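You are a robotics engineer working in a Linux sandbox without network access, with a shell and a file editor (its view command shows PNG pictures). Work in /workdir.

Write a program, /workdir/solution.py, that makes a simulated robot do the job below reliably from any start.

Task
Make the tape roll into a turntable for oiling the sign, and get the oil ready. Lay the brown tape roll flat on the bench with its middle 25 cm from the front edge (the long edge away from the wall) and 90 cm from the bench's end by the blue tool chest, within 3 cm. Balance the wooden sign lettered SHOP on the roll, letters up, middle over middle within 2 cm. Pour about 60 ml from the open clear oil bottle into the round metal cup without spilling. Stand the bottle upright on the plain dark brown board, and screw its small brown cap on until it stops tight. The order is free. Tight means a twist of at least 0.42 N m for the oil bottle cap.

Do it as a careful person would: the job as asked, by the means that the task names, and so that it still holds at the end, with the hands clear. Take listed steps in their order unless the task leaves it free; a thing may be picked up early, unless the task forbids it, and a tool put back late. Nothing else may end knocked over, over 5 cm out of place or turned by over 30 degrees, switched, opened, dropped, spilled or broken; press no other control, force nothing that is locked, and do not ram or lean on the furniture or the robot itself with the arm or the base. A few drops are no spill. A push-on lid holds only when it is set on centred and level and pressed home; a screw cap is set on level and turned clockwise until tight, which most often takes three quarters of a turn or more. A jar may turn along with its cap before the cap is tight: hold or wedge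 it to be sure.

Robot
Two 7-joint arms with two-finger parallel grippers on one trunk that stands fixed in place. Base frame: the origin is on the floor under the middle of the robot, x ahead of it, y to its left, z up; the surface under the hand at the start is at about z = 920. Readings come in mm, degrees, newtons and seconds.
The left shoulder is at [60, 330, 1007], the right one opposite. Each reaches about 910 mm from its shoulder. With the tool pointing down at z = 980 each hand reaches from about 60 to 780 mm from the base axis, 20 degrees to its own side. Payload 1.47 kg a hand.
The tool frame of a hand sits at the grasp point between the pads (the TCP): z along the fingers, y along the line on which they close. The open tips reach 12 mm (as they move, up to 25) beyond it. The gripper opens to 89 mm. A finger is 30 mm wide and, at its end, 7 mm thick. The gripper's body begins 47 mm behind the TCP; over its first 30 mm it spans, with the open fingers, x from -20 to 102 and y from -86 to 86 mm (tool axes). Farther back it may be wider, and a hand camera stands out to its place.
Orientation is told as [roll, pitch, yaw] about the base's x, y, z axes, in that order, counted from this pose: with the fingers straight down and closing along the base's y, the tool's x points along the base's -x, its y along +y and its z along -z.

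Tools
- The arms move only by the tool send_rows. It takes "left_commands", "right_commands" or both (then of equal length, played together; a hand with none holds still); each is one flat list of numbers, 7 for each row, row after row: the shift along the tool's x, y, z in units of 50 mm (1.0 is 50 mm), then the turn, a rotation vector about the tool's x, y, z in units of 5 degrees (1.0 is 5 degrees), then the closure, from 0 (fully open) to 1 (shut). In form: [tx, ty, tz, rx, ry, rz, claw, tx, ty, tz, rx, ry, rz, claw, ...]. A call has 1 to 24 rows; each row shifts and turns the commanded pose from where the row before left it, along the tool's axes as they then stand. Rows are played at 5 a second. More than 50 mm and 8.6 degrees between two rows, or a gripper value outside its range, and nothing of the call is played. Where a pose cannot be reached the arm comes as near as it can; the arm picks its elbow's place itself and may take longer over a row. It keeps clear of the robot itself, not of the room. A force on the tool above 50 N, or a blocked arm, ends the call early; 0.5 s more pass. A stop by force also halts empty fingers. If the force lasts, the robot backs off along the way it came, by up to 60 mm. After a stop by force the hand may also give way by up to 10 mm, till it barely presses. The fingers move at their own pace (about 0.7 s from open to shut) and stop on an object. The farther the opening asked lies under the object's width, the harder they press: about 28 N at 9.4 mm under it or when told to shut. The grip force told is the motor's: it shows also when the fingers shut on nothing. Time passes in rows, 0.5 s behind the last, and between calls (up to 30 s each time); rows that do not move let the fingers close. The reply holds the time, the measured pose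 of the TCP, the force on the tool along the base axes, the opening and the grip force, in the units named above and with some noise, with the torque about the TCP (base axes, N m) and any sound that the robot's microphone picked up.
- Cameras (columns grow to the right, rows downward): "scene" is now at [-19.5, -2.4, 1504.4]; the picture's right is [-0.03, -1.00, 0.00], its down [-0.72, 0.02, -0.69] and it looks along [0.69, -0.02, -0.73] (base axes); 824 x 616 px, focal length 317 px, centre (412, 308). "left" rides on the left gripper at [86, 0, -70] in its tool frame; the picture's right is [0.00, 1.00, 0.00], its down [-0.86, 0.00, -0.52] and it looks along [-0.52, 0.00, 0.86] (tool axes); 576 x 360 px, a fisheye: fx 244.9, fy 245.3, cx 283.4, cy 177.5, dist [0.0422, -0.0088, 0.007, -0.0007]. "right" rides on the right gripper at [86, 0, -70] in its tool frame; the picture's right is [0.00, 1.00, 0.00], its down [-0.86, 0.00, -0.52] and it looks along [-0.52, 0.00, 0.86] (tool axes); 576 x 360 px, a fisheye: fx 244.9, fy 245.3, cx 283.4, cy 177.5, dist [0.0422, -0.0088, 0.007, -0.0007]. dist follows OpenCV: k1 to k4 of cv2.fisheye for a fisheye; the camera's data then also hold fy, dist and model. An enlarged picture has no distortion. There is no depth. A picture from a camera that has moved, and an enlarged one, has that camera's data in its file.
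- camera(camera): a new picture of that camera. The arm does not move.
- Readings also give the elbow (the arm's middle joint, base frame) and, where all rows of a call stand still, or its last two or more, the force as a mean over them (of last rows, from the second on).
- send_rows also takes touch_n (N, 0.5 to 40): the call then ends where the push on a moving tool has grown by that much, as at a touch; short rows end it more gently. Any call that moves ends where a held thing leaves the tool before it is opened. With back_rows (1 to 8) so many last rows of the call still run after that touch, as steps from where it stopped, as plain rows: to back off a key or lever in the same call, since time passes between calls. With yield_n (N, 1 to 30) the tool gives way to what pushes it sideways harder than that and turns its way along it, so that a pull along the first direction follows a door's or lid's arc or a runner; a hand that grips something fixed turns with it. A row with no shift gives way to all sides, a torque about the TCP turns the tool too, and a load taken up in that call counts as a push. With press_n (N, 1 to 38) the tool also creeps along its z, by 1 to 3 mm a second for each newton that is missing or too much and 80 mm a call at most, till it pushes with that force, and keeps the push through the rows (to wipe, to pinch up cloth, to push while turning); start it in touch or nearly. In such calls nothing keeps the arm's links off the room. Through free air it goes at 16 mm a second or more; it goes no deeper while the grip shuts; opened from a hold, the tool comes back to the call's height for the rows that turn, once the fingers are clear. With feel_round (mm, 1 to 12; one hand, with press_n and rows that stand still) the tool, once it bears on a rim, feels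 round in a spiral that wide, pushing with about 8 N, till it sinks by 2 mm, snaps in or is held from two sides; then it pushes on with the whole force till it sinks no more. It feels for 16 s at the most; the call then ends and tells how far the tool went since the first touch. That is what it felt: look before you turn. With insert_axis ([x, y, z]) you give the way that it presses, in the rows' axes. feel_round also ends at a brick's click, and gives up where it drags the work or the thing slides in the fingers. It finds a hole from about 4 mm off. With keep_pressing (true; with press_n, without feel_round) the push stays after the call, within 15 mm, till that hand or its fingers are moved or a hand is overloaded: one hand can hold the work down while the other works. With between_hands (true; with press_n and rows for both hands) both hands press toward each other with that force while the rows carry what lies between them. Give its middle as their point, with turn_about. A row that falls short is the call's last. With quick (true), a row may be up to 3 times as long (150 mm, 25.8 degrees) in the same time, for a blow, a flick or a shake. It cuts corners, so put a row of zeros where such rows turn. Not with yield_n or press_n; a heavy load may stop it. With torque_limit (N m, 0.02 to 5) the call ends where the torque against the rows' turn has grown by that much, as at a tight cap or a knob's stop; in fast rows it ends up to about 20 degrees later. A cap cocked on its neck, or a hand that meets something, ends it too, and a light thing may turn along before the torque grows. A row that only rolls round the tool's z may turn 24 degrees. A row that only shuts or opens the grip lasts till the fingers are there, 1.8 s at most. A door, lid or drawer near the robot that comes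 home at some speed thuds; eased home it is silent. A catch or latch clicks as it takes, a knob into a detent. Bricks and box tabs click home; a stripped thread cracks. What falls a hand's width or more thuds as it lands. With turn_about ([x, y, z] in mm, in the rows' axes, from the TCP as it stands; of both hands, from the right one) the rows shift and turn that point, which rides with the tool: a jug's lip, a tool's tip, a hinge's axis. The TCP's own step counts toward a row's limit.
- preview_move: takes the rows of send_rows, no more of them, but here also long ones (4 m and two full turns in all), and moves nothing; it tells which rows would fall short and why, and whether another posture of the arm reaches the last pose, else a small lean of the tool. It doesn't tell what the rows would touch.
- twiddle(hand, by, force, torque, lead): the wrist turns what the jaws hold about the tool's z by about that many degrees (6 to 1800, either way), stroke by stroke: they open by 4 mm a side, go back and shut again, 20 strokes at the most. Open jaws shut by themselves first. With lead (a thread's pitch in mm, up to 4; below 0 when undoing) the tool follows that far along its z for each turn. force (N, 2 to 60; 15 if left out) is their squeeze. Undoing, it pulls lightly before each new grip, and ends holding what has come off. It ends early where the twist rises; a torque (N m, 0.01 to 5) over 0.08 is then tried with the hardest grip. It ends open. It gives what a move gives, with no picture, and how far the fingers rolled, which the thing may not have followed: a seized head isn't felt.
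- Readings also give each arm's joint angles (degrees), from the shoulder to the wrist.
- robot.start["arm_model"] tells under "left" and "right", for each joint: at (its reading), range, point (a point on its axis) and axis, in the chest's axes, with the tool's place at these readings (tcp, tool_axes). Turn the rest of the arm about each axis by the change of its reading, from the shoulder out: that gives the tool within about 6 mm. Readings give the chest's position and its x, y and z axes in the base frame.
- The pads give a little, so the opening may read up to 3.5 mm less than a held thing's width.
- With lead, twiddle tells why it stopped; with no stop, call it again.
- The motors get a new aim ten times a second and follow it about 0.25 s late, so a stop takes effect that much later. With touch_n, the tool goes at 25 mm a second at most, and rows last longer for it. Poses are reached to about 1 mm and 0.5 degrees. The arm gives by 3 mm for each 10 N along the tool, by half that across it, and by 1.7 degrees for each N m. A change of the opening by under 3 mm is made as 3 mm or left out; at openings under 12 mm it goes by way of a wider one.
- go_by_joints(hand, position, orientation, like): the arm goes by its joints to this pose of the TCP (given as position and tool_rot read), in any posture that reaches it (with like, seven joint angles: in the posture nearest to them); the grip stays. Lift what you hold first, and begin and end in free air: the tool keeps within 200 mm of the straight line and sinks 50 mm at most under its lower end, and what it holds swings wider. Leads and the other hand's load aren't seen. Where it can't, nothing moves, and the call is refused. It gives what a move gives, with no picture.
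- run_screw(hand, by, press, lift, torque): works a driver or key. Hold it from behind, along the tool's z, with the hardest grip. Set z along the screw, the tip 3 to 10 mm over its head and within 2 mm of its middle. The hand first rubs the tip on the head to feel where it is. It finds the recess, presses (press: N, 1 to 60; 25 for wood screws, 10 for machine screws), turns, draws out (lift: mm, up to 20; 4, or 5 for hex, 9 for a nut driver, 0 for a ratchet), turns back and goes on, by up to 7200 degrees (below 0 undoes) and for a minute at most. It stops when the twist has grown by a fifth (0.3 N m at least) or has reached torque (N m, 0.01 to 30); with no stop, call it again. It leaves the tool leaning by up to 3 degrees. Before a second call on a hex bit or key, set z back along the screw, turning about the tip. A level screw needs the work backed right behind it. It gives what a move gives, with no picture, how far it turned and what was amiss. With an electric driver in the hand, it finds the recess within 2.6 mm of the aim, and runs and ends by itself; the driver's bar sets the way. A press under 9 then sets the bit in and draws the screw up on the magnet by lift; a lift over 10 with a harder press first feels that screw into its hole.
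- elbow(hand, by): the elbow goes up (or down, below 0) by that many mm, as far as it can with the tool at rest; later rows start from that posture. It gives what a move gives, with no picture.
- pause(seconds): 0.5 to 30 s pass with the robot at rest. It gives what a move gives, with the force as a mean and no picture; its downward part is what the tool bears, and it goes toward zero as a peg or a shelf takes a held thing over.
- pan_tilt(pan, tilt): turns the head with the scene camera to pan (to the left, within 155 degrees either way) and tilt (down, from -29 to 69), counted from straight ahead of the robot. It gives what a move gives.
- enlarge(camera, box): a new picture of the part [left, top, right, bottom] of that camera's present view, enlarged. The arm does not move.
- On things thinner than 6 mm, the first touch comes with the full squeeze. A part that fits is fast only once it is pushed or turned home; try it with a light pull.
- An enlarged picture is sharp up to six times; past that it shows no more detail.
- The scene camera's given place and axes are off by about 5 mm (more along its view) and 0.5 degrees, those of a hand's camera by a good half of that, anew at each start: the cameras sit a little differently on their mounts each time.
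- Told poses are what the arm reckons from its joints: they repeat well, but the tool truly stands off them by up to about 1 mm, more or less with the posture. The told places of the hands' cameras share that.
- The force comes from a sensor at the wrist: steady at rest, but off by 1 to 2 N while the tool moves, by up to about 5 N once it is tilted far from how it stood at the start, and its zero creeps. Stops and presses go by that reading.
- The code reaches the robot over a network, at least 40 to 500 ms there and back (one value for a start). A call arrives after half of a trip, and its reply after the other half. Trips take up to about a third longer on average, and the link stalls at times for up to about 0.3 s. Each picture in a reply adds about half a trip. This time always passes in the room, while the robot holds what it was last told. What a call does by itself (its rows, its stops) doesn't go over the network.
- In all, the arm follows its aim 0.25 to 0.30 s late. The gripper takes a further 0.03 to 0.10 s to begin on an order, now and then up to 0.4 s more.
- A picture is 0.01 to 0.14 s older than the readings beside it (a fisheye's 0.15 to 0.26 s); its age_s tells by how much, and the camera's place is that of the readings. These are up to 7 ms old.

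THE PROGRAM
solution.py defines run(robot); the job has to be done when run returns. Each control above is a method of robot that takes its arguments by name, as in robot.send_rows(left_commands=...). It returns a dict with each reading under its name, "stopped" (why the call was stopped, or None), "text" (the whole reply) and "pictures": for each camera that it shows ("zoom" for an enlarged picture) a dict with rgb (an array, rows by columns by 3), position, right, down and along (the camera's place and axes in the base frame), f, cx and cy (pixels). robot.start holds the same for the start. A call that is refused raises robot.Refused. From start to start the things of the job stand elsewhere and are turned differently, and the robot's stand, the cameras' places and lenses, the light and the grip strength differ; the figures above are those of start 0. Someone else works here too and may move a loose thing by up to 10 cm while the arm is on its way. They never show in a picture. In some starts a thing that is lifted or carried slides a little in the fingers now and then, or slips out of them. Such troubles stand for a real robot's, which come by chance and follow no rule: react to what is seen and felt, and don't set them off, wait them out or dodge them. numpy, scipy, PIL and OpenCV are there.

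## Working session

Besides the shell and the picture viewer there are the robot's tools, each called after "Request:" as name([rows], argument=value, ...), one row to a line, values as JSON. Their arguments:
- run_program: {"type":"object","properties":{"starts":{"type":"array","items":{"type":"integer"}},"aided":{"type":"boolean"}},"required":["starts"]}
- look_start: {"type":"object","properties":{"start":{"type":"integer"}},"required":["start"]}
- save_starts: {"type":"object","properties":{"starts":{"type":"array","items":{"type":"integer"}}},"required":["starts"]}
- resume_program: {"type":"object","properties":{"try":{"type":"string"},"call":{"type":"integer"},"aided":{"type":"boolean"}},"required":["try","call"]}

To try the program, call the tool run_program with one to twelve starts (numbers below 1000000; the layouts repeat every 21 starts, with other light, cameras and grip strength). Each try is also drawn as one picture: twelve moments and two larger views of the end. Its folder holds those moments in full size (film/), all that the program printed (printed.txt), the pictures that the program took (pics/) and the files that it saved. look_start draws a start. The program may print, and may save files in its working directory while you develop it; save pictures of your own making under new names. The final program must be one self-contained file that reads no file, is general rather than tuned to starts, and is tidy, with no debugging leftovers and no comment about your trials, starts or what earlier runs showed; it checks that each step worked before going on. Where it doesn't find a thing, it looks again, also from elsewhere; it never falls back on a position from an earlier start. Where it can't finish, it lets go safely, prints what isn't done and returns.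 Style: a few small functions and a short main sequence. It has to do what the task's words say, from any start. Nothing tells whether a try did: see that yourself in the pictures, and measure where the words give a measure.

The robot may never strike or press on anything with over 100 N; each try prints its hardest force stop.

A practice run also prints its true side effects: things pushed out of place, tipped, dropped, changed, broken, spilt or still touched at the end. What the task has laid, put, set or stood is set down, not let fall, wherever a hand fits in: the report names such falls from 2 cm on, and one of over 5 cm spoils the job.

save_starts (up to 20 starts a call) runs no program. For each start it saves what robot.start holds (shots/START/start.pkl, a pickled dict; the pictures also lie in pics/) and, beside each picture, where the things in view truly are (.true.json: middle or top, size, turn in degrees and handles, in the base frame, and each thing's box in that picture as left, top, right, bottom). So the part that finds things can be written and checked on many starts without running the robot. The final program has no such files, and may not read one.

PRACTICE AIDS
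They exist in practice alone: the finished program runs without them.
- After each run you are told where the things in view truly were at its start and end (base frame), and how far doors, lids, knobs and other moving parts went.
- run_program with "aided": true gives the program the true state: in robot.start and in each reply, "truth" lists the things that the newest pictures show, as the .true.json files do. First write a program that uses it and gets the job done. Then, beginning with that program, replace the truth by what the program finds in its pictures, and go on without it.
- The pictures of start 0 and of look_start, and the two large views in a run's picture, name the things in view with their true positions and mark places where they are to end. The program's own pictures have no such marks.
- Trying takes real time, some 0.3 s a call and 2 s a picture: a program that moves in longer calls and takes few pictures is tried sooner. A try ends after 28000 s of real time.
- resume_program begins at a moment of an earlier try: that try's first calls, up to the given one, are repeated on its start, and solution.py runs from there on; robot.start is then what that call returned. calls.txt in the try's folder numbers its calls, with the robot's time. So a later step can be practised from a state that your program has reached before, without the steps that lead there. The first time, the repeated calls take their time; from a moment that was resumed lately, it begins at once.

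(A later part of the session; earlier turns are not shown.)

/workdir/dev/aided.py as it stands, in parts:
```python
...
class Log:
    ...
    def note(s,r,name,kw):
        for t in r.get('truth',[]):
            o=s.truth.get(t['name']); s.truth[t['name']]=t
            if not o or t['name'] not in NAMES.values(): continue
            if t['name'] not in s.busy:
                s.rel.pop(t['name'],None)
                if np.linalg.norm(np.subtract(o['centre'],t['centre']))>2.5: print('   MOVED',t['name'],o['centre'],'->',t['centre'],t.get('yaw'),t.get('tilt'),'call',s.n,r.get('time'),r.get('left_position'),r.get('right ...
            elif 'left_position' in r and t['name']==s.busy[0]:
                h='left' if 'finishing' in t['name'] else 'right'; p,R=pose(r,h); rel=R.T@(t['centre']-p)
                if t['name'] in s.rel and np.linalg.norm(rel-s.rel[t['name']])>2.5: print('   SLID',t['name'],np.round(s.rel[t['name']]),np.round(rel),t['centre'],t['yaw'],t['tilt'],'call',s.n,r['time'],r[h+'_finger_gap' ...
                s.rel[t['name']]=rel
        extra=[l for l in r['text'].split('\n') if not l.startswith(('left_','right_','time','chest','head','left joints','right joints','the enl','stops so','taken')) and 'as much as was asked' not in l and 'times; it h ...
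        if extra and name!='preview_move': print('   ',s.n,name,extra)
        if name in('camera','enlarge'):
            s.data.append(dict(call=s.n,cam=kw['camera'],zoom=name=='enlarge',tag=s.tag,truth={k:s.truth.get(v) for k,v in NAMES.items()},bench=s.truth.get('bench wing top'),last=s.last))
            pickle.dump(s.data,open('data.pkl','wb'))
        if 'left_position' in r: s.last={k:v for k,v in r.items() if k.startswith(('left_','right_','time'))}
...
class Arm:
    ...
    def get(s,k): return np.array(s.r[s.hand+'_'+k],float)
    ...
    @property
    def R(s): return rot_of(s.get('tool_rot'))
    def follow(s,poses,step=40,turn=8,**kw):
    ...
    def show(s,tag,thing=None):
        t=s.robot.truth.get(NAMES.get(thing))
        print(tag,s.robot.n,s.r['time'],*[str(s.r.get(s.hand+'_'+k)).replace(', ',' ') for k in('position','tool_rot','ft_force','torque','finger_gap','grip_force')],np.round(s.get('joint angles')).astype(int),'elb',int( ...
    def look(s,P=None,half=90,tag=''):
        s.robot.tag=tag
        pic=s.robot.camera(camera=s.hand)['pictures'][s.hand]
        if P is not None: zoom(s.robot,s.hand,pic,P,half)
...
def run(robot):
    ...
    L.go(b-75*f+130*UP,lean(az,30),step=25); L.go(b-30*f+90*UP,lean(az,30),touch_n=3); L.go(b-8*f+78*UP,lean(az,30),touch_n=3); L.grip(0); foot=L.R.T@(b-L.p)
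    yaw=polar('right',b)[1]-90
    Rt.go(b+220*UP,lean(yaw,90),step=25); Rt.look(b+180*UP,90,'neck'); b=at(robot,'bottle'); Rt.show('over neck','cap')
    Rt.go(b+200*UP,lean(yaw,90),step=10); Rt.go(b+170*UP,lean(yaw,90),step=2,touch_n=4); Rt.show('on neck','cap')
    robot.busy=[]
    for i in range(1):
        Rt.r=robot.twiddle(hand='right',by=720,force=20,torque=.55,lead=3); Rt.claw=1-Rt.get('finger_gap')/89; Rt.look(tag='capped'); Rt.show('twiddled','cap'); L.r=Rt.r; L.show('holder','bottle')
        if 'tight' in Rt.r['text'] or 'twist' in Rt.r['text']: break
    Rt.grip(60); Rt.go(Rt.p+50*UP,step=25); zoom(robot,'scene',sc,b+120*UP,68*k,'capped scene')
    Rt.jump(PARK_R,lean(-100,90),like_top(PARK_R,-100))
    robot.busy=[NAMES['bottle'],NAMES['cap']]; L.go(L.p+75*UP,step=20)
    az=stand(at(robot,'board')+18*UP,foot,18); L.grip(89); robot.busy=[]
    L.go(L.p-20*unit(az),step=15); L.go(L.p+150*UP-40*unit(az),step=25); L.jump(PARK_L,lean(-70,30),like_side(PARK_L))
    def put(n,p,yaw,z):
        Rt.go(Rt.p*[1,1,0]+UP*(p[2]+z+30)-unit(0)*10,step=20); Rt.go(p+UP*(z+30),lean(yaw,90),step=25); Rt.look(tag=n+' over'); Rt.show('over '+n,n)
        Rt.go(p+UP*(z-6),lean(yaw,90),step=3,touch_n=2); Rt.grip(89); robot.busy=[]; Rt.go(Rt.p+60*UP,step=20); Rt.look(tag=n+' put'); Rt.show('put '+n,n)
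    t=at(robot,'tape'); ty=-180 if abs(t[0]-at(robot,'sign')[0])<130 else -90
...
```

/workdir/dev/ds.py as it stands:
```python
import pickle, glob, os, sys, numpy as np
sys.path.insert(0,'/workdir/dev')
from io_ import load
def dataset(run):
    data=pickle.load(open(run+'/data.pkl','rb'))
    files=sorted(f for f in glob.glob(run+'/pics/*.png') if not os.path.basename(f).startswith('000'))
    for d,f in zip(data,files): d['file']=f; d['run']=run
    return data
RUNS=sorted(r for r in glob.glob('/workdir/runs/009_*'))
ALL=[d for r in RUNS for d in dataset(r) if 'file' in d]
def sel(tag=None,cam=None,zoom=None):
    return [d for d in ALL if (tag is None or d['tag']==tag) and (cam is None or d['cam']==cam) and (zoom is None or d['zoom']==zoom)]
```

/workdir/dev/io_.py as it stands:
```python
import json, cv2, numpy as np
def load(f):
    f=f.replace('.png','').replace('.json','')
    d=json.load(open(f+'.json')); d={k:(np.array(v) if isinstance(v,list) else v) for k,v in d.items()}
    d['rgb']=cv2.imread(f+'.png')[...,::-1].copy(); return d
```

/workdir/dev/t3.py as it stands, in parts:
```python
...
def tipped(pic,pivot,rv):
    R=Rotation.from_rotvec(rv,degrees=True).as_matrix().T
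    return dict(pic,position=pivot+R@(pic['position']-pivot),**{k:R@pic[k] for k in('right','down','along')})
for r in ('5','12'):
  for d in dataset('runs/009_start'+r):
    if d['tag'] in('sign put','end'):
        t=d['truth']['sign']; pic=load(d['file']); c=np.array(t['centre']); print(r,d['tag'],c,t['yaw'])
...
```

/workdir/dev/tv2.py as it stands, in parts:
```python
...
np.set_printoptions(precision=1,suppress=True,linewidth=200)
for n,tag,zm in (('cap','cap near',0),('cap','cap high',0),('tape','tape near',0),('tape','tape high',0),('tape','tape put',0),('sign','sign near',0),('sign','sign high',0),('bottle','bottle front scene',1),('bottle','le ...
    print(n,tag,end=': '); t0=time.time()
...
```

```bash
cd /workdir; cat > dev/main.py <<'E'
"""Make the tape roll a turntable for the sign, and get the oil ready.

The left hand holds the bottle from the side; the right hand takes cap, tape and sign from above.
Lengths are in mm, angles in degrees. The place of a thing is the middle of its underside.
"""
from collections import namedtuple

import cv2
import numpy as np
from scipy.ndimage import gaussian_filter1d, maximum_filter1d
from scipy.spatial.transform import Rotation
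from scipy.stats import siegelslopes

BENCH = 920.0
UP = np.array([0.0, 0.0, 1.0])
DOWNWARD = np.diag([-1.0, 1.0, -1.0])
SHOULDER = {'left': np.array([60, 330, 1007]), 'right': np.array([60, -330, 1007])}
WORK_MIDDLE, WORK_HALF = np.array([540.0, -50.0, BENCH]), (310, 570)
FROM_FRONT, FROM_END = 250, 900
DOSE, CUP_ML_PER_MM, CAP_TORQUE = 60, 6.05, 0.55
OPEN, BOTTLE_TALL, CARRY_HEIGHT, MARGIN = 89, 168, 34, 12
ATTEMPTS = 5


class Trouble(Exception):
    """A step did not go as it should."""


def require(condition, complaint):
    if not condition:
        raise Trouble(complaint)


# Geometry

def unit(angle):
    angle = np.radians(angle)
    return np.stack([np.cos(angle), np.sin(angle), 0 * angle], -1)


def polar(vector):
    return np.hypot(vector[0], vector[1]), np.degrees(np.arctan2(vector[1], vector[0]))


def apart(a, b):
    return polar(a - b)[0]


def at_height(place, z):
    return np.array([place[0], place[1], z])


def turned(vector):
    return Rotation.from_rotvec(vector, degrees=True).as_matrix()


def lean(yaw, pitch):
    """Tool axes with the fingers pointing along yaw, pitch below the level; the camera trails."""
    return turned(yaw * UP) @ turned([0, pitch - 90, 0]) @ DOWNWARD


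def from_above(position, yaw):
    """Right tool axes that point down, leaning outward only as far as the arm's length demands."""
    offset = position - SHOULDER['right']
    distance, bearing = polar(offset)
    out = np.radians(np.arange(0, 45, 0.5))
    wrist = np.hypot(distance - 247 * np.sin(out) - 76 * np.cos(out),
                     offset[2] + 247 * np.cos(out) - 76 * np.sin(out))
    return turned(np.degrees(out[np.argmax(wrist < 638)]) * unit(bearing - 90)) @ lean(yaw, 90)


def hand_outline(gap):
    """Points on the fingers, links, camera and wrist, in tool axes."""
    y = gap / 2
    corners = [(15, y + 8, 15), (15, y + 14, -12), (12, y + 28, -32), (12, 0.6 * y + 59, -55), (25, 50, -50)]
    corners += [(x, y, z) for x, y in ((55, 0), (40, 40), (0, 55)) for z in (-95, -140, -190, -240)]
    camera = [(45, 12, -55), (75, 16, -50), (102, 16, -67), (90, 16, -90)]
    half = np.array(corners + [(-x, y, z) for x, y, z in corners] + camera)
    return np.vstack([half, half * [1, -1, 1]])


# The things: outlines are distances to a shape, negative inside; tones are relative to the bench

def disc(u, v, radius):
    return np.hypot(u, v) - radius


def box(u, v, half_length, half_width):
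    return np.maximum(abs(u) - half_length, abs(v) - half_width)


def letters(u, v):
    strokes = {-54: ('top', 'mid', 'foot', 'upper left', 'lower right'), -18: ('left', 'right', 'mid'),
               18: ('left', 'right', 'top', 'foot'), 54: ('left', 'top', 'mid', 'upper right')}
    bars = {'top': (0, 20, 11, 0), 'mid': (0, 0, 11, 0), 'foot': (0, -20, 11, 0), 'left': (-11, 0, 0, 20),
            'right': (11, 0, 0, 20), 'upper left': (-11, 10, 0, 10), 'upper right': (11, 10, 0, 10),
            'lower right': (11, -10, 0, 10)}
    return np.min([box(u - middle - a, v - b, w, h) for middle, names in strokes.items()
                   for a, b, w, h in map(bars.get, names)], 0) - 2.2


def bottle(u, v, h):
    return disc(u, v, np.interp(h, (96, 149, 152), (31, 14, 17)))


# top: height of the face that is matched; turns: after how many degrees it looks the same;
# sure: the least score that counts as seen; marks: what is drawn on that face
Kind = namedtuple('Kind', 'top tall radius turns sure outline side_tone marks')
KINDS = {
    'cup': Kind(60, 60, 52, 1, 0.3, lambda u, v, h: disc(u, v, 42 + h / 6.3), (-0.1, 0, -0.03),
                [(lambda u, v: disc(u, v, 51.5), (-0.7, -0.22, -0.15))]),
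    'cap': Kind(16, 16, 17, 1, 0.33, lambda u, v, h: disc(u, v, 17), (-1, 0.05, -0.05),
                [(lambda u, v: disc(u, v, 17), (-0.55, 0, -0.11))]),
    'tape': Kind(35, 35, 36, 1, 0.25, lambda u, v, h: disc(u, v, 36), (-0.7, -0.03, 0.07),
                 [(lambda u, v: disc(u, v, 35), (-0.45, -0.06, 0.07)),
                  (lambda u, v: disc(u, v, 23), (-1.25, -0.07, 0.03))]),
    'board': Kind(18, 18, 90, 180, 0.3, lambda u, v, h: box(u, v, 75, 50), (-0.75, 0.07, -0.07),
                  [(lambda u, v: box(u, v, 75, 50), (-0.7, 0.07, -0.07))]),
    'sign': Kind(18, 18, 102, 360, 0.33, lambda u, v, h: box(u, v, 95, 37.5), (-0.3, 0.08, 0.18),
                 [(lambda u, v: box(u, v, 95, 37.5), (-0.15, 0.05, 0.2)), (letters, (-0.8, 0.08, 0.05))]),
    'bottle': Kind(153, BOTTLE_TALL, 17, 1, 0.19, bottle, (-0.3, -0.06, -0.12),
                   [(lambda u, v: abs(disc(u, v, 15.1)) - 1.9, (-0.7, 0, -0.08))]),
    'capped bottle': Kind(172, 172, 17, 1, 0.19, bottle, (-0.3, -0.06, -0.12),
                          [(lambda u, v: disc(u, v, 17), (-0.55, 0, -0.11))]),
    'left hand': Kind(0, 300, 0, 0, 0, lambda u, v, h: box(u + 160, v, 160, 88), None, None),
}
# Opening before the grip, height of the grasp point, and the width that the fingers then feel
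GRIPS = {'cap': (55, 26, 33.5), 'tape': (OPEN, 28, 70), 'sign': (OPEN, 21, 75),
         'bottle': (OPEN, 78, 60.5), 'capped bottle': (OPEN, 78, 60.5)}
Thing = namedtuple('Thing', 'place yaw score tilt', defaults=(0, 0, np.zeros(3)))


def gaps(points, name, thing):
    """How far points lie beside a thing, and how far above it."""
    kind, offset = KINDS[name], points - thing.place
    height = offset[..., 2]
    beside = kind.outline(offset @ unit(thing.yaw), offset @ unit(thing.yaw + 90), np.minimum(height, kind.tall))
    return beside, height - kind.tall


def room(points, things):
    """Least distance from a set of points (the last but one axis) to the things."""
    return np.min([np.maximum(*gaps(points, *item)).min(-1) for item in things.items()], 0)


def lift_over(points, things):
    """How far a set of points has to rise to pass over the things."""
    pairs = [gaps(points, *item) for item in things.items()]
    return np.max([np.where(beside < MARGIN, MARGIN - above, 0).max(-1) for beside, above in pairs], 0)


def underside(name, thing):
    points = grid((0, 0, 0), (96, 48), 6).reshape(-1, 3)
    points = points[KINDS[name].outline(points[:, 0], points[:, 1], 0) < 2]
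    return thing.place + points @ (turned(thing.tilt) @ turned(thing.yaw * UP)).T


# Seeing: a picture is turned into a top view, and a drawing of the thing is matched to it

def grid(centre, half, step):
    x, y = (np.arange(-(h // step), h // step + 1) * step for h in np.broadcast_to(half, 2))
    return np.stack(np.broadcast_arrays(centre[0] + x[:, None], centre[1] + y, centre[2]), -1)


def project(pic, points):
    x, y, z = ((points - pic['position']) @ pic[axis] for axis in ('right', 'down', 'along'))
    scale = 1 / np.maximum(z, 1e-3)
    if pic.get('model') == 'fisheye':
        radius = np.hypot(x, y) + 1e-9
        angle = np.arctan2(radius, z)
        scale = angle * np.polyval([*pic['dist'][::-1], 1], angle ** 2) / radius
    return np.stack([pic['cx'] + pic['f'] * x * scale, pic['cy'] + pic.get('fy', pic['f']) * y * scale], -1)


def swung(pic, pivot, turn):
    """The picture as if its camera had been turned about a pivot."""
    matrix = turned(turn)
    axes = {axis: matrix @ pic[axis] for axis in ('right', 'down', 'along')}
    return dict(pic, position=pivot + matrix @ (pic['position'] - pivot), **axes)


def tones(rgb):
    """Lightness, red against green, and green against blue, on a log scale."""
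    return np.log(rgb + np.float32(4)) @ np.float32([[1 / 3, 1, 0], [1 / 3, -1, 1], [1 / 3, 0, -1]])


def sample(pics, points, step=0):
    """Tones at a grid of points, relative to the bench's own; NaN where no picture shows them."""
    view = np.full(points.shape, np.nan, np.float32)
    for pic in pics:
        everything = tones(pic['rgb'][::4, ::4])
        wooden = (everything[..., 1] > 0.1) & (everything[..., 2] > 0.17)
        bench = np.median(everything[wooden], 0) if wooden.any() else np.median(everything, (0, 1))
        pixel = np.linalg.norm(points.mean((0, 1)) - pic['position']) / pic['f']
        rgb = cv2.GaussianBlur(np.float32(pic['rgb']), (0, 0), max(0.3, 0.4 * step / pixel))
        where = np.float32(project(pic, points).clip(-9, 9999))
        seen = tones(cv2.remap(rgb, where, None, cv2.INTER_LINEAR, borderValue=(np.nan,) * 3)) - bench
        view = np.where(np.isnan(view), seen, view)
    return view


def edges(view, step):
    """Edge strength and direction; the angle is doubled, so dark-to-light equals light-to-dark."""
    view = cv2.GaussianBlur(view * np.float32([1, 2, 2]), (0, 0), max(0.7, 0.6 / step))
    along_x, along_y = np.nan_to_num(np.gradient(view, step, axis=(0, 1)))
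    slope = along_x + 1j * along_y
    return (slope ** 2).sum(-1) / ((abs(slope) ** 2).sum(-1) + 0.05 ** 2)


def likeness(view, tone):
    return np.nan_to_num(1 / (1 + (((view - tone) / (0.4, 0.1, 0.16)) ** 2).sum(-1) / 2))


def correlate(image, kernel):
    return cv2.matchTemplate(np.float32(image), np.float32(kernel), cv2.TM_CCORR)


def draw(kind, yaw, cells, step, eye):
    """Masks and tones of a thing in the plane of its top, with its sides if an eye is given."""
    points = grid((0, 0, 0), (cells + 0.6) * step, step / 2)
    axes = np.stack([unit(yaw), unit(yaw + 90)], 1)
    labels = np.full(points.shape[:2], -1)
    if eye is not None:
        for height in np.linspace(0, kind.top, 16):
            lower = (points + (points - eye) * (kind.top - height) / eye[2]) @ axes
            labels[kind.outline(lower[..., 0], lower[..., 1], height) < 0] = 0
    for label, (shape, _) in enumerate(kind.marks, 1):
        labels[shape(points @ axes[:, 0], points @ axes[:, 1]) < 0] = label
    palette = [kind.side_tone] + [tone for _, tone in kind.marks]
    return [(cv2.resize(np.float32(labels == label), (2 * cells + 1,) * 2, interpolation=cv2.INTER_AREA), tone)
            for label, tone in enumerate(palette) if (labels == label).any()]


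def match(kind, pics, centre, half, step, yaws, with_sides):
    """Places round a centre, with the best score and yaw of the thing's drawing at each."""
    top = centre + kind.top * UP
    eye = pics[0]['position'] - top
    sides = kind.top * (0.1 + polar(eye)[0] / (eye[2] + kind.top)) if with_sides else 0
    cells = int((kind.radius + sides + 5) / step)
    view = sample(pics, grid(top, (np.floor_divide(half, step) + cells + 0.5) * step, step), step)
    seen, scores = edges(view, step), []
    for yaw in yaws:
        faces = draw(kind, yaw, cells, step, eye if with_sides else None)
        drawn = edges(sum(mask[..., None] * np.float32(tone) for mask, tone in faces), step)
        outline = (correlate(seen.real, drawn.real) + correlate(seen.imag, drawn.imag)) / abs(drawn).sum()
        colour = np.mean([correlate(likeness(view, tone), mask / mask.sum()) for mask, tone in faces], 0)
        scores.append(outline * colour)
    return grid(centre, half, step).reshape(-1, 3), np.max(scores, 0).ravel(), yaws[np.argmax(scores, 0).ravel()]


def refine(kind, pics, rough, half, spin):
    """The best fit of the whole thing near a rough pose."""
    pics = [swung(pic, rough.place, -rough.tilt) for pic in pics]
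    yaws = rough.yaw + np.linspace(-spin, spin, 7 if kind.turns > 1 else 1)
    places, scores, yaws = match(kind, pics, rough.place, half, np.clip(kind.radius / 50, 0.7, 1.5), yaws, True)
    best = scores.argmax()
    weights = (scores - scores[best] + 0.02).clip(0) * (np.linalg.norm(places - places[best], axis=1) < 4)
    place = rough.place + turned(rough.tilt) @ (np.average(places, 0, weights) - rough.place)
    return Thing(place, yaws[best], scores[best], rough.tilt)


def leanings(sign):
    """The ways a sign may rest on another thing: level, or with one edge on the bench."""
    yield sign._replace(place=at_height(sign.place, BENCH))
    yield sign._replace(place=at_height(sign.place, BENCH + KINDS['tape'].tall))
    for axis, half, angles in ((90, 95, (6, 11, 16, 21)), (0, 37.5, (14, 24, 34))):
        for angle in np.concatenate([angles, np.negative(angles)]):
            place = at_height(sign.place, BENCH + half * np.sin(np.radians(abs(angle))))
            yield sign._replace(place=place, tilt=angle * unit(sign.yaw + axis))


def find(name, pics, centre, half):
    """The thing as the pictures show it within half of the centre, or None."""
    kind = KINDS[name]
    step = np.clip(kind.radius / 25, 1.25, 2.5)
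    places, scores, yaws = match(kind, pics, centre, half, step, np.arange(0, kind.turns, 6), False)
    fits = []
    for _ in range(6 if kind.radius < 30 else 3):
        peak = scores.argmax()
        scores[np.linalg.norm(places - places[peak], axis=1) < 20] = -1
        fits.append(refine(kind, pics, Thing(places[peak], yaws[peak]), kind.radius / 5 + 3, 4.5))
    best = max(fits, key=lambda fit: fit.score)
    if name == 'sign' and 0.1 < best.score < kind.sure + 0.05:
        best = max([best] + [refine(kind, pics, pose, 60, 7.5) for pose in leanings(best)], key=lambda fit: fit.score)
    return best if best.score > kind.sure else None


def edge_points(pic, points):
    """In each row of a grid that leads from the floor onto the bench, the point where the bench begins."""
    view = sample([pic], points, 2)
    wooden = likeness(view * (0.3, 1, 1), (0, 0, 0))
    rise = gaussian_filter1d(np.where(np.isnan(view[..., 0]), np.nan, wooden), 2, axis=1, order=1)
    rise = np.nan_to_num(rise)
    return np.array([row[r.argmax()] for row, r in zip(points, rise) if r.max() > 0.06]).reshape(-1, 3)


def oil_level(pic, cup):
    """Height of the oil's edge on the far wall of the cup."""
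    heights = np.arange(8, 52, 0.1)
    around = unit(polar(cup - pic['position'])[1] + np.linspace(-50, 50, 90))
    wall = cup + around * (39.8 + heights[:, None, None] / 6.3) + heights[:, None, None] * UP
    rise = 10 * gaussian_filter1d(sample([pic], wall) @ (1, 0, -1), 6, axis=0, order=1)
    edge = np.nan_to_num(rise).clip(-0.05, 0.15).mean(1)
    require(edge.max() > 0.085, 'the oil in the cup cannot be seen')
    return np.average(heights, weights=(edge - 0.6 * edge.max()).clip(0) * (abs(heights - heights[edge.argmax()]) < 2))


class Arm:
    """One arm, with what it holds. The foot is the place of that thing in tool axes."""

    def __init__(self, robot, hand):
        self.robot, self.hand, self.reply = robot, hand, robot.start
        self.opening, self.held, self.origin, self.load, self.foot = OPEN, None, None, None, np.zeros(3)

    def read(self, key):
        return np.array(self.reply[f'{self.hand}_{key}'], float)

    @property
    def position(self):
        return self.read('position')

    @property
    def axes(self):
        return Rotation.from_euler('xyz', self.read('tool_rot'), degrees=True).as_matrix() @ DOWNWARD

    @property
    def place(self):
        return self.position + self.axes @ self.foot

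    @property
    def yaw(self):
        """The tool's turn about the upright, counted so that it never jumps within the wrist's range."""
        bearing = self.polar(self.position)[1] + (0 if self.hand == 'right' else 120)
        return bearing - (bearing - polar(self.axes[:, 1])[1] + 90) % 360

    def polar(self, place):
        return polar(place - SHOULDER[self.hand])

    def aim_at(self, name):
        height = GRIPS[name][1]
        self.foot = height * UP if self.hand == 'right' else lean(0, 30).T @ (8, 0, -height)

    def pose(self, place, yaw):
        """Position and axes of the tool that put the foot at this place."""
        axes = lean(yaw, 30) if self.hand == 'left' else from_above(place + self.foot, yaw)
        return place - axes @ self.foot, axes

    def points(self, place, yaw, opening):
        position, axes = self.pose(place, yaw)
        outline = np.vstack([hand_outline(opening), self.load]) if self.held else hand_outline(opening)
        return position + outline @ axes.T

    def send(self, poses, step=30, **options):
        """Go through the poses in straight lines; gives why the arm was stopped, or None."""
        rows, position, axes = [], self.position, self.axes
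        for goal, goal_axes in poses:
            turn = Rotation.from_matrix(axes.T @ goal_axes).as_rotvec(degrees=True)
            count = int(max(np.linalg.norm(goal - position) / step, np.linalg.norm(turn) / 8)) + 1
            for _ in range(count):
                rows.append([*(axes.T @ (goal - position) / count / 50), *(turn / count / 5), 1 - self.opening / OPEN])
                axes = axes @ turned(turn / count)
            position = goal
        for first in range(0, len(rows), 24):
            commands = np.ravel(rows[first:first + 24]).tolist()
            self.reply = self.robot.send_rows(**{f'{self.hand}_commands': commands}, **options)
            if self.reply['stopped']:
                return self.reply['stopped']
        return None

    def move(self, *poses, step=30):
        stopped = self.send(poses, step)
        require(not stopped, f'the {self.hand} arm was stopped: {stopped}')
        require(np.linalg.norm(self.position - poses[-1][0]) < 12, f'the {self.hand} arm fell short')

    def feel(self, pose, step=5):
        """Go gently towards a pose until something is touched; gives the distance left."""
        self.send([pose], step, touch_n=3)
        return np.linalg.norm(self.position - pose[0])

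    def grip(self, opening):
        self.opening = opening
        self.send([(self.position, self.axes)])

    def swing(self, position, yaw, pitch):
        """Go by the joints through free air, into an elbow-up posture."""
        bearing = self.polar(position)[1]
        if pitch < 90:
            like = [-bearing - 25, 0, 0, 120, 60, 70, 60]
        else:
            sense = 1 if self.hand == 'right' else -1
            like = [sense * bearing, 0, 0, 90, 0, 90, sense * ((bearing - yaw) % 360 - 180)]
        orientation = Rotation.from_matrix(lean(yaw, pitch) @ DOWNWARD).as_euler('xyz', degrees=True)
        self.reply = self.robot.go_by_joints(hand=self.hand, position=[float(v) for v in position],
                                             orientation=orientation.tolist(), like=[float(v) for v in like])
        require(not self.reply['stopped'], f'the {self.hand} arm was stopped: {self.reply["stopped"]}')

    def travel(self, position, yaw, height=BENCH + 235):
        """Take the right hand, pointing down, over everything to a position."""
        start, start_yaw = self.position, self.yaw
        way = [(position, yaw)]
        if apart(start, position) > 25 or abs(yaw - start_yaw) > 10:
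            way = [(at_height(start + t * (position - start), height), start_yaw + t * (yaw - start_yaw))
                   for t in np.linspace(0, 1, 7)] + way
        self.move(*[(p, from_above(p, y)) for p, y in way], step=40)

    def rise(self):
        """Withdraw the empty hand upwards from whatever it is near."""
        yaw, place = self.yaw, self.place
        if self.position[2] > BENCH + 230:
            return
        if self.hand == 'left':
            self.move(*[self.pose(place - back * unit(yaw) + up * UP, yaw) for back, up in APPROACH[-2::-1]])
        else:
            top = at_height(self.position, BENCH + 235)
            self.move(self.pose(place + 40 * UP, yaw), (top, from_above(top, yaw)))

    def park(self):
        self.rise()
        spot, yaw, pitch = ((420, 520, 1230), -70, 30) if self.hand == 'left' else ((300, -560, 1230), -130, 90)
        if np.linalg.norm(self.position - spot) > 10:
            self.swing(np.array(spot), yaw, pitch)

    def picture(self):
        return self.robot.camera(camera=self.hand)['pictures'][self.hand]

    def holds(self):
        return abs(self.read('finger_gap') - GRIPS[self.held][2]) < 4


# The left hand's way to the bottle: how far behind and above its grasp
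APPROACH = ((90, 215), (67, 52), (22, 12), (0, 0))


class Job:
    """What is known of the bench, and the moves that the steps are made of."""

    def __init__(self, robot):
        self.robot, self.left, self.right = robot, Arm(robot, 'left'), Arm(robot, 'right')
        self.things, self.bottle, self.blocked = {}, 'bottle', []
        self.head_error, self.hand_error = np.zeros(3), np.zeros(3)
        self.wide = self.goal = self.front = self.first_level = None

    # Looking

    def zoom(self, centre, radius):
        """The head camera's enlarged picture of a region."""
        half = np.clip(radius * self.wide['f'] / np.linalg.norm(centre - self.wide['position']), 69, 400)
        half, size = half * np.array([1, 0.75]), self.wide['rgb'].shape[1::-1]
        middle = np.clip(project(self.wide, centre), half, size - half)
        box = np.concatenate([middle - half, middle + half]).astype(int).tolist()
        pic = self.robot.enlarge(camera='scene', box=box)['pictures']['zoom']
        return swung(pic, pic['position'], self.head_error)

    def glance(self, name, place, half=120):
        """Look for a thing near a place with the head camera."""
        pic = self.zoom(place + KINDS[name].top * 0.7 * UP, half + KINDS[name].radius + 20)
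        return find(name, [pic], place, half)

    def note(self, name, pics):
        """Look for a thing in the pictures, first where it last was."""
        last = self.things.get(name)
        found = last and find(name, pics, last.place, 120) or find(name, pics, WORK_MIDDLE, WORK_HALF)
        if found:
            self.things[name] = found
        return found

    def survey(self):
        """Look over the bench with the head camera; gives the loose things that it doesn't show."""
        pics = [self.zoom(WORK_MIDDLE + (-40, side, 40), 360) for side in (280, -220)]
        names = ['cup', 'board', 'tape', 'sign', self.bottle] + ['cap'] * (self.bottle == 'bottle')
        return [name for name in names if name not in (self.left.held, self.right.held) and not self.note(name, pics)]

    def search(self):
        """Survey the bench, and look with the right hand from above for what the head doesn't see."""
        missing = self.survey()
        for x, y, yaw in ((400, -120, -90), (480, -250, -200), (400, 50, -180)):
            if missing:
                self.right.swing(np.array([x, y, 1230]), yaw, 90)
                pics = [self.right.picture()]
                missing = [name for name in missing if not self.note(name, pics)]
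        self.right.park()
        for name in missing:
            self.things.pop(name, None)

    def known(self, name):
        require(name in self.things, f'the {name} was not found')
        return self.things[name]

    def others(self, *names):
        things = {name: thing for name, thing in self.things.items() if name not in names}
        if self.left.held and self.left.held not in names:
            things['left hand'] = Thing(self.left.place, self.left.yaw)
        return things

    def settled(self, name, look):
        """Look again and again until a thing is seen twice at one place."""
        last = None
        for _ in range(7):
            found = look()
            if found:
                self.things[name] = found
                if last and apart(found.place, last.place) < 2.5:
                    return found
            last = found
        raise Trouble(f'the {name} was not seen at rest')

    def watch(self, name):
        return self.settled(name, lambda: self.glance(name, self.known(name).place))

    def look_down(self, name, yaw, half=120):
        """Look at a thing with the right hand, from a set height straight above it."""
        place = self.known(name).place
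        self.right.travel(place + (KINDS[name].top + 75) * UP, yaw)
        found = find(name, [self.right.picture()], place, half)
        return found and found._replace(place=found.place - self.right.axes @ self.hand_error)

    def sight(self, name):
        return self.settled(name, lambda: self.look_down(name, self.grasp_yaw(name)))

    # Choosing where there is room

    def top_yaw(self, place, options, opening, things, liked):
        """The room and yaw of the right hand's best grasp from above at a place."""
        bearing = self.right.polar(place)[1]
        yaws = bearing - (bearing - np.array(options)) % 360
        yaws = yaws[abs(bearing - 180 - yaws) < 160]
        free = room(np.array([self.right.points(place, yaw, opening) for yaw in yaws]), things)
        best = np.argmax(np.minimum(free, 25) - 0.04 * abs(yaws - liked))
        return free[best], yaws[best]

    def grasp_yaw(self, name):
        thing = self.known(name)
        self.right.aim_at(name)
        options = (thing.yaw, thing.yaw + 180) if name == 'sign' else np.arange(0, 360, 10)
        free, yaw = self.top_yaw(thing.place, options, GRIPS[name][0], self.others(name), self.right.yaw)
        require(free > -3, f'there is no room for the hand at the {name}')
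        return yaw

    def side_yaw(self, place, things):
        """The room and yaw of the left hand's best grasp from the side at a place."""
        distance, bearing = self.left.polar(place)
        liked = bearing - np.interp(distance, (300, 500, 650, 800, 850), (105, 75, 60, 42, 35))
        yaws = liked + np.linspace(-1, 1, 17) * np.interp(distance, (500, 850), (32, 6))
        free = np.min([room(np.array([self.left.points(place - back * unit(yaw) + up * UP, yaw, OPEN)
                                      for yaw in yaws]), things) for back, up in APPROACH[1:]], 0)
        tried = sum(30 * (abs(yaws - yaw) < 12) for yaw in self.blocked)
        best = np.argmax(np.minimum(free, 20) - 0.1 * abs(yaws - liked) - tried)
        return free[best], yaws[best]

    def capping_spot(self):
        """Place and yaw at which the left hand can hold the bottle while the right fetches the cap."""
        things, cap = self.others('bottle'), self.known('cap')
        self.right.aim_at('cap')
        spots = []
        for place in grid((self.front + 165, 20, BENCH), (100, 160), 20).reshape(-1, 3):
            standing = room(underside('bottle', Thing(place)), things)
            if standing < MARGIN or self.right.polar(place)[0] > 570:
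                continue
            beside, yaw = self.side_yaw(place, things)
            around = {**self.others('bottle', 'cap'), 'bottle': Thing(place), 'left hand': Thing(place, yaw)}
            fetching = self.top_yaw(cap.place, np.arange(0, 360, 20), GRIPS['cap'][0], around, -150)[0]
            merit = min(standing, 30) + 2 * min(beside, 12) + 2 * min(fetching, 20)
            spots.append((merit - 0.04 * apart(place, WORK_MIDDLE - (100, -50, 0)), place, yaw))
        require(spots, 'there is no free spot for capping')
        return max(spots, key=lambda spot: spot[0])[1:]

    # Handling

    def close_on(self, arm, name):
        thing = self.things[name]
        arm.grip(0)
        arm.held, arm.origin = name, (thing.place, arm.yaw)
        arm.load = (underside(name, thing) - arm.position) @ arm.axes
        require(arm.holds(), f'the fingers did not close on the {name}')

    def take_bottle(self):
        arm = self.left
        if arm.held:
            return
        arm.aim_at(self.bottle)
        for _ in range(3):
            aim = self.known(self.bottle).place
            yaw = self.side_yaw(aim, self.others(self.bottle))[1]
            high, near = (arm.pose(aim - back * unit(yaw) + up * UP, yaw) for back, up in APPROACH[:2])
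            arm.swing(high[0], yaw, 30)
            arm.move(near)
            place = self.watch(self.bottle).place
            if apart(place, aim) < 15:
                break
            arm.move(high)
        require(apart(place, aim) < 15, 'the bottle does not stay in its place')
        arm.move(arm.pose(place - APPROACH[1][0] * unit(yaw) + APPROACH[1][1] * UP, yaw))
        for back, up in APPROACH[2:]:
            if arm.feel(arm.pose(place - back * unit(yaw) + up * UP, yaw)) > 5:
                self.blocked.append(yaw)
                raise Trouble('the hand met something on its way to the bottle')
        self.close_on(arm, self.bottle)

    def pick(self, name):
        arm = self.right
        arm.grip(GRIPS[name][0])
        thing = self.sight(name)
        yaw = self.grasp_yaw(name)
        axes = turned(thing.tilt) @ arm.pose(thing.place, yaw)[1]
        position = thing.place - axes @ arm.foot
        arm.move(arm.pose(thing.place + 60 * UP, yaw))
        arm.move((position - 30 * axes[:, 2], axes))
        require(arm.feel((position, axes)) < 5, f'the fingers came down on something at the {name}')
        self.close_on(arm, name)

    def check_hold(self, arm):
        """Make sure that a carried thing is still in the fingers, and the bottle at its height in them."""
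        sunk = 0
        seen = arm is self.left and self.glance(arm.held, arm.place, 60)
        if seen:
            eye = self.wide['position'] - seen.place - KINDS[arm.held].top * UP
            distance, bearing = polar(eye)
            sunk = (seen.place - arm.place) @ unit(bearing) * eye[2] / distance
        if sunk > MARGIN:
            arm.foot = arm.foot - arm.axes.T @ UP * sunk
        require(arm.holds() and sunk <= MARGIN, f'the {arm.held} slipped')

    def route(self, arm, goal, yaw, least):
        """Places and yaws that take the held thing to above a goal, as low as the things between allow."""
        start, things = at_height(arm.place, BENCH), self.others(arm.held)
        way, routes = at_height(goal, BENCH) - start, []
        t = np.linspace(0, 1, int(max(polar(way)[0] / 18, abs(yaw - arm.yaw) / 7)) + 3)
        yaws = arm.yaw + t * (yaw - arm.yaw)
        for bow in (0, 50, -50, 100, -100):
            places = start + np.outer(t, way) + np.outer(bow * np.sin(np.pi * t), unit(polar(way)[1] + 90))
            if bow and (places[:, 0].min() < self.front + 45 or places[:, 0].max() > max(start[0], goal[0]) + 20):
                continue
            points = np.array([arm.points(p, y, GRIPS[arm.held][2]) for p, y in zip(places, yaws)])
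            lifts = maximum_filter1d(np.maximum(least, lift_over(points, things)), 3)
            routes.append((lifts.max() + lifts.mean() + 0.1 * abs(bow), places + np.outer(lifts, UP)))
        return list(zip(min(routes, key=lambda route: route[0])[1], yaws))

    def carry(self, arm, goal, yaw, least=CARRY_HEIGHT):
        route = self.route(arm, goal, yaw, least)
        for first in range(-1, len(route), 2):
            arm.move(*[arm.pose(*stop) for stop in route[max(first, 0):first + 2]], step=15)
            self.check_hold(arm)

    def set_down(self, arm, place, yaw):
        """Lower the held thing until it bears on what is under it, and open the hand."""
        arm.move(arm.pose(at_height(place, arm.place[2]), yaw))
        for _ in range(2):
            if arm.place[2] > place[2] + 3 and arm.holds():
                arm.feel(arm.pose(place - 8 * UP, yaw), step=3)
        require(arm.holds(), f'the {arm.held} slipped')
        require(-7 < arm.place[2] - place[2] < 15, f'the {arm.held} did not come to rest where it should')
        self.release(arm, place)

    def release(self, arm, place):
        name, arm.held = arm.held, None
        self.things[name] = Thing(place, arm.yaw)
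        arm.grip(GRIPS[name][0])
        arm.foot = arm.axes.T @ (place - arm.position)

    def let_go(self, arm):
        """Put down whatever is in the fingers on a level place, and withdraw the hand."""
        if arm.held:
            arm.reply = self.robot.pause(seconds=1)
        if arm.held and arm.read('finger_gap') > 15:
            if arm is self.left and not arm.holds():
                arm.foot = arm.axes.T @ (at_height(arm.place, min(arm.place[2], BENCH)) - arm.position)
            if room(underside(arm.held, Thing(at_height(arm.place, BENCH), arm.yaw)), self.others(arm.held)) < 3:
                least = max(CARRY_HEIGHT, arm.place[2] - BENCH)
                arm.send([arm.pose(*stop) for stop in self.route(arm, *arm.origin, least)], step=15)
            arm.feel(arm.pose(at_height(arm.place, BENCH - 8), arm.yaw))
            self.release(arm, at_height(arm.place, BENCH))
        elif arm.held:
            self.things[arm.held], arm.held = Thing(at_height(arm.place, BENCH), arm.yaw), None
        arm.rise()
        arm.grip(OPEN)
        arm.park()


# The steps

def measure_bench(job):
    """Find the bench's edges, and from them the place for the tape roll."""
    job.left.swing(np.array([520, 560, 1230]), 110, 90)
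    job.right.swing(np.array([430, -170, 1230]), -180, 90)
    at_end, in_middle = job.left.picture(), job.right.picture()
    front = np.vstack([edge_points(pic, grid((290, y, BENCH), (170, 110), 2)[:, ::4].swapaxes(0, 1))
                       for pic, y in ((at_end, 560), (in_middle, -170))])
    require(np.ptp(front[:, 1]) > 600 if len(front) > 30 else False, 'the front edge of the bench was not found')
    slope, job.front = siegelslopes(front[:, 0], front[:, 1])
    along = np.array([slope, 1, 0]) / np.hypot(slope, 1)
    end = edge_points(at_end, grid((job.front + 130, 780, BENCH), (100, 200), 2)[::4, ::-1])
    require(len(end) > 12, 'the end of the bench was not found')
    on_front = np.array([job.front, 0, BENCH])
    job.goal = on_front + (np.median((end - on_front) @ along) - FROM_END) * along + FROM_FRONT * np.cross(along, UP)
    job.left.park()
    job.right.park()


def find_things(job):
    """Find the things, and true the head camera's aim by the right hand's close look at the tape roll."""
    job.search()
    close = job.sight('tape').place
    job.right.park()
    far = job.watch('tape').place
    require(apart(close, far) < 30, 'the tape roll moved between two looks')
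    seen, true = (place + KINDS['tape'].top * UP - job.wide['position'] for place in (far, close))
    job.head_error = job.head_error + np.degrees(np.cross(seen, true) / np.linalg.norm(seen) / np.linalg.norm(true))
    job.search()


def pouring_pose(arm, cup, yaw, tilt):
    """The bottle tipped by rolling the hand, with its mouth over the cup and its base clear of the rim."""
    angle, upright = np.radians(tilt), lean(yaw, 30)
    axes = upright @ turned(np.degrees(np.arccos((np.cos(angle) - 0.25) / 0.75)) * UP)
    axis = upright.T @ UP
    height = BOTTLE_TALL * np.cos(angle) + 31 * np.sin(angle) + np.interp(tilt, (35, 55), (82, 55))
    mouth = cup + max(115, height) * UP - 10 * at_height(axes @ axis, 0)
    return mouth - axes @ (arm.foot + BOTTLE_TALL * axis), axes


def pour_oil(job):
    """Tip the bottle bit by bit, watching the oil rise in the cup, and slow the flow towards the end."""
    arm = job.left
    job.take_bottle()
    cup = job.watch('cup').place
    distance, bearing = arm.polar(cup)
    yaw = bearing - np.interp(distance, (300, 500, 650), (90, 70, 55))
    job.carry(arm, cup, yaw)
    tilt = 60

    def poured():
        level = oil_level(job.zoom(cup + 40 * UP, 0), cup)
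        job.first_level = job.first_level or level
        return (level - job.first_level) * CUP_ML_PER_MM

    try:
        arm.move(*[pouring_pose(arm, cup, yaw, t) for t in np.linspace(0, tilt, 12)], step=20)
        cup = job.watch('cup').place
        amount = poured()
        while amount < DOSE - 6:
            tilt, flow = max(tilt, 68), 0
            while amount + 1.2 * flow < DOSE:
                if flow < np.clip((DOSE - amount) / 6, 1.5, 5):
                    tilt += 2 if flow < 0.7 else 1
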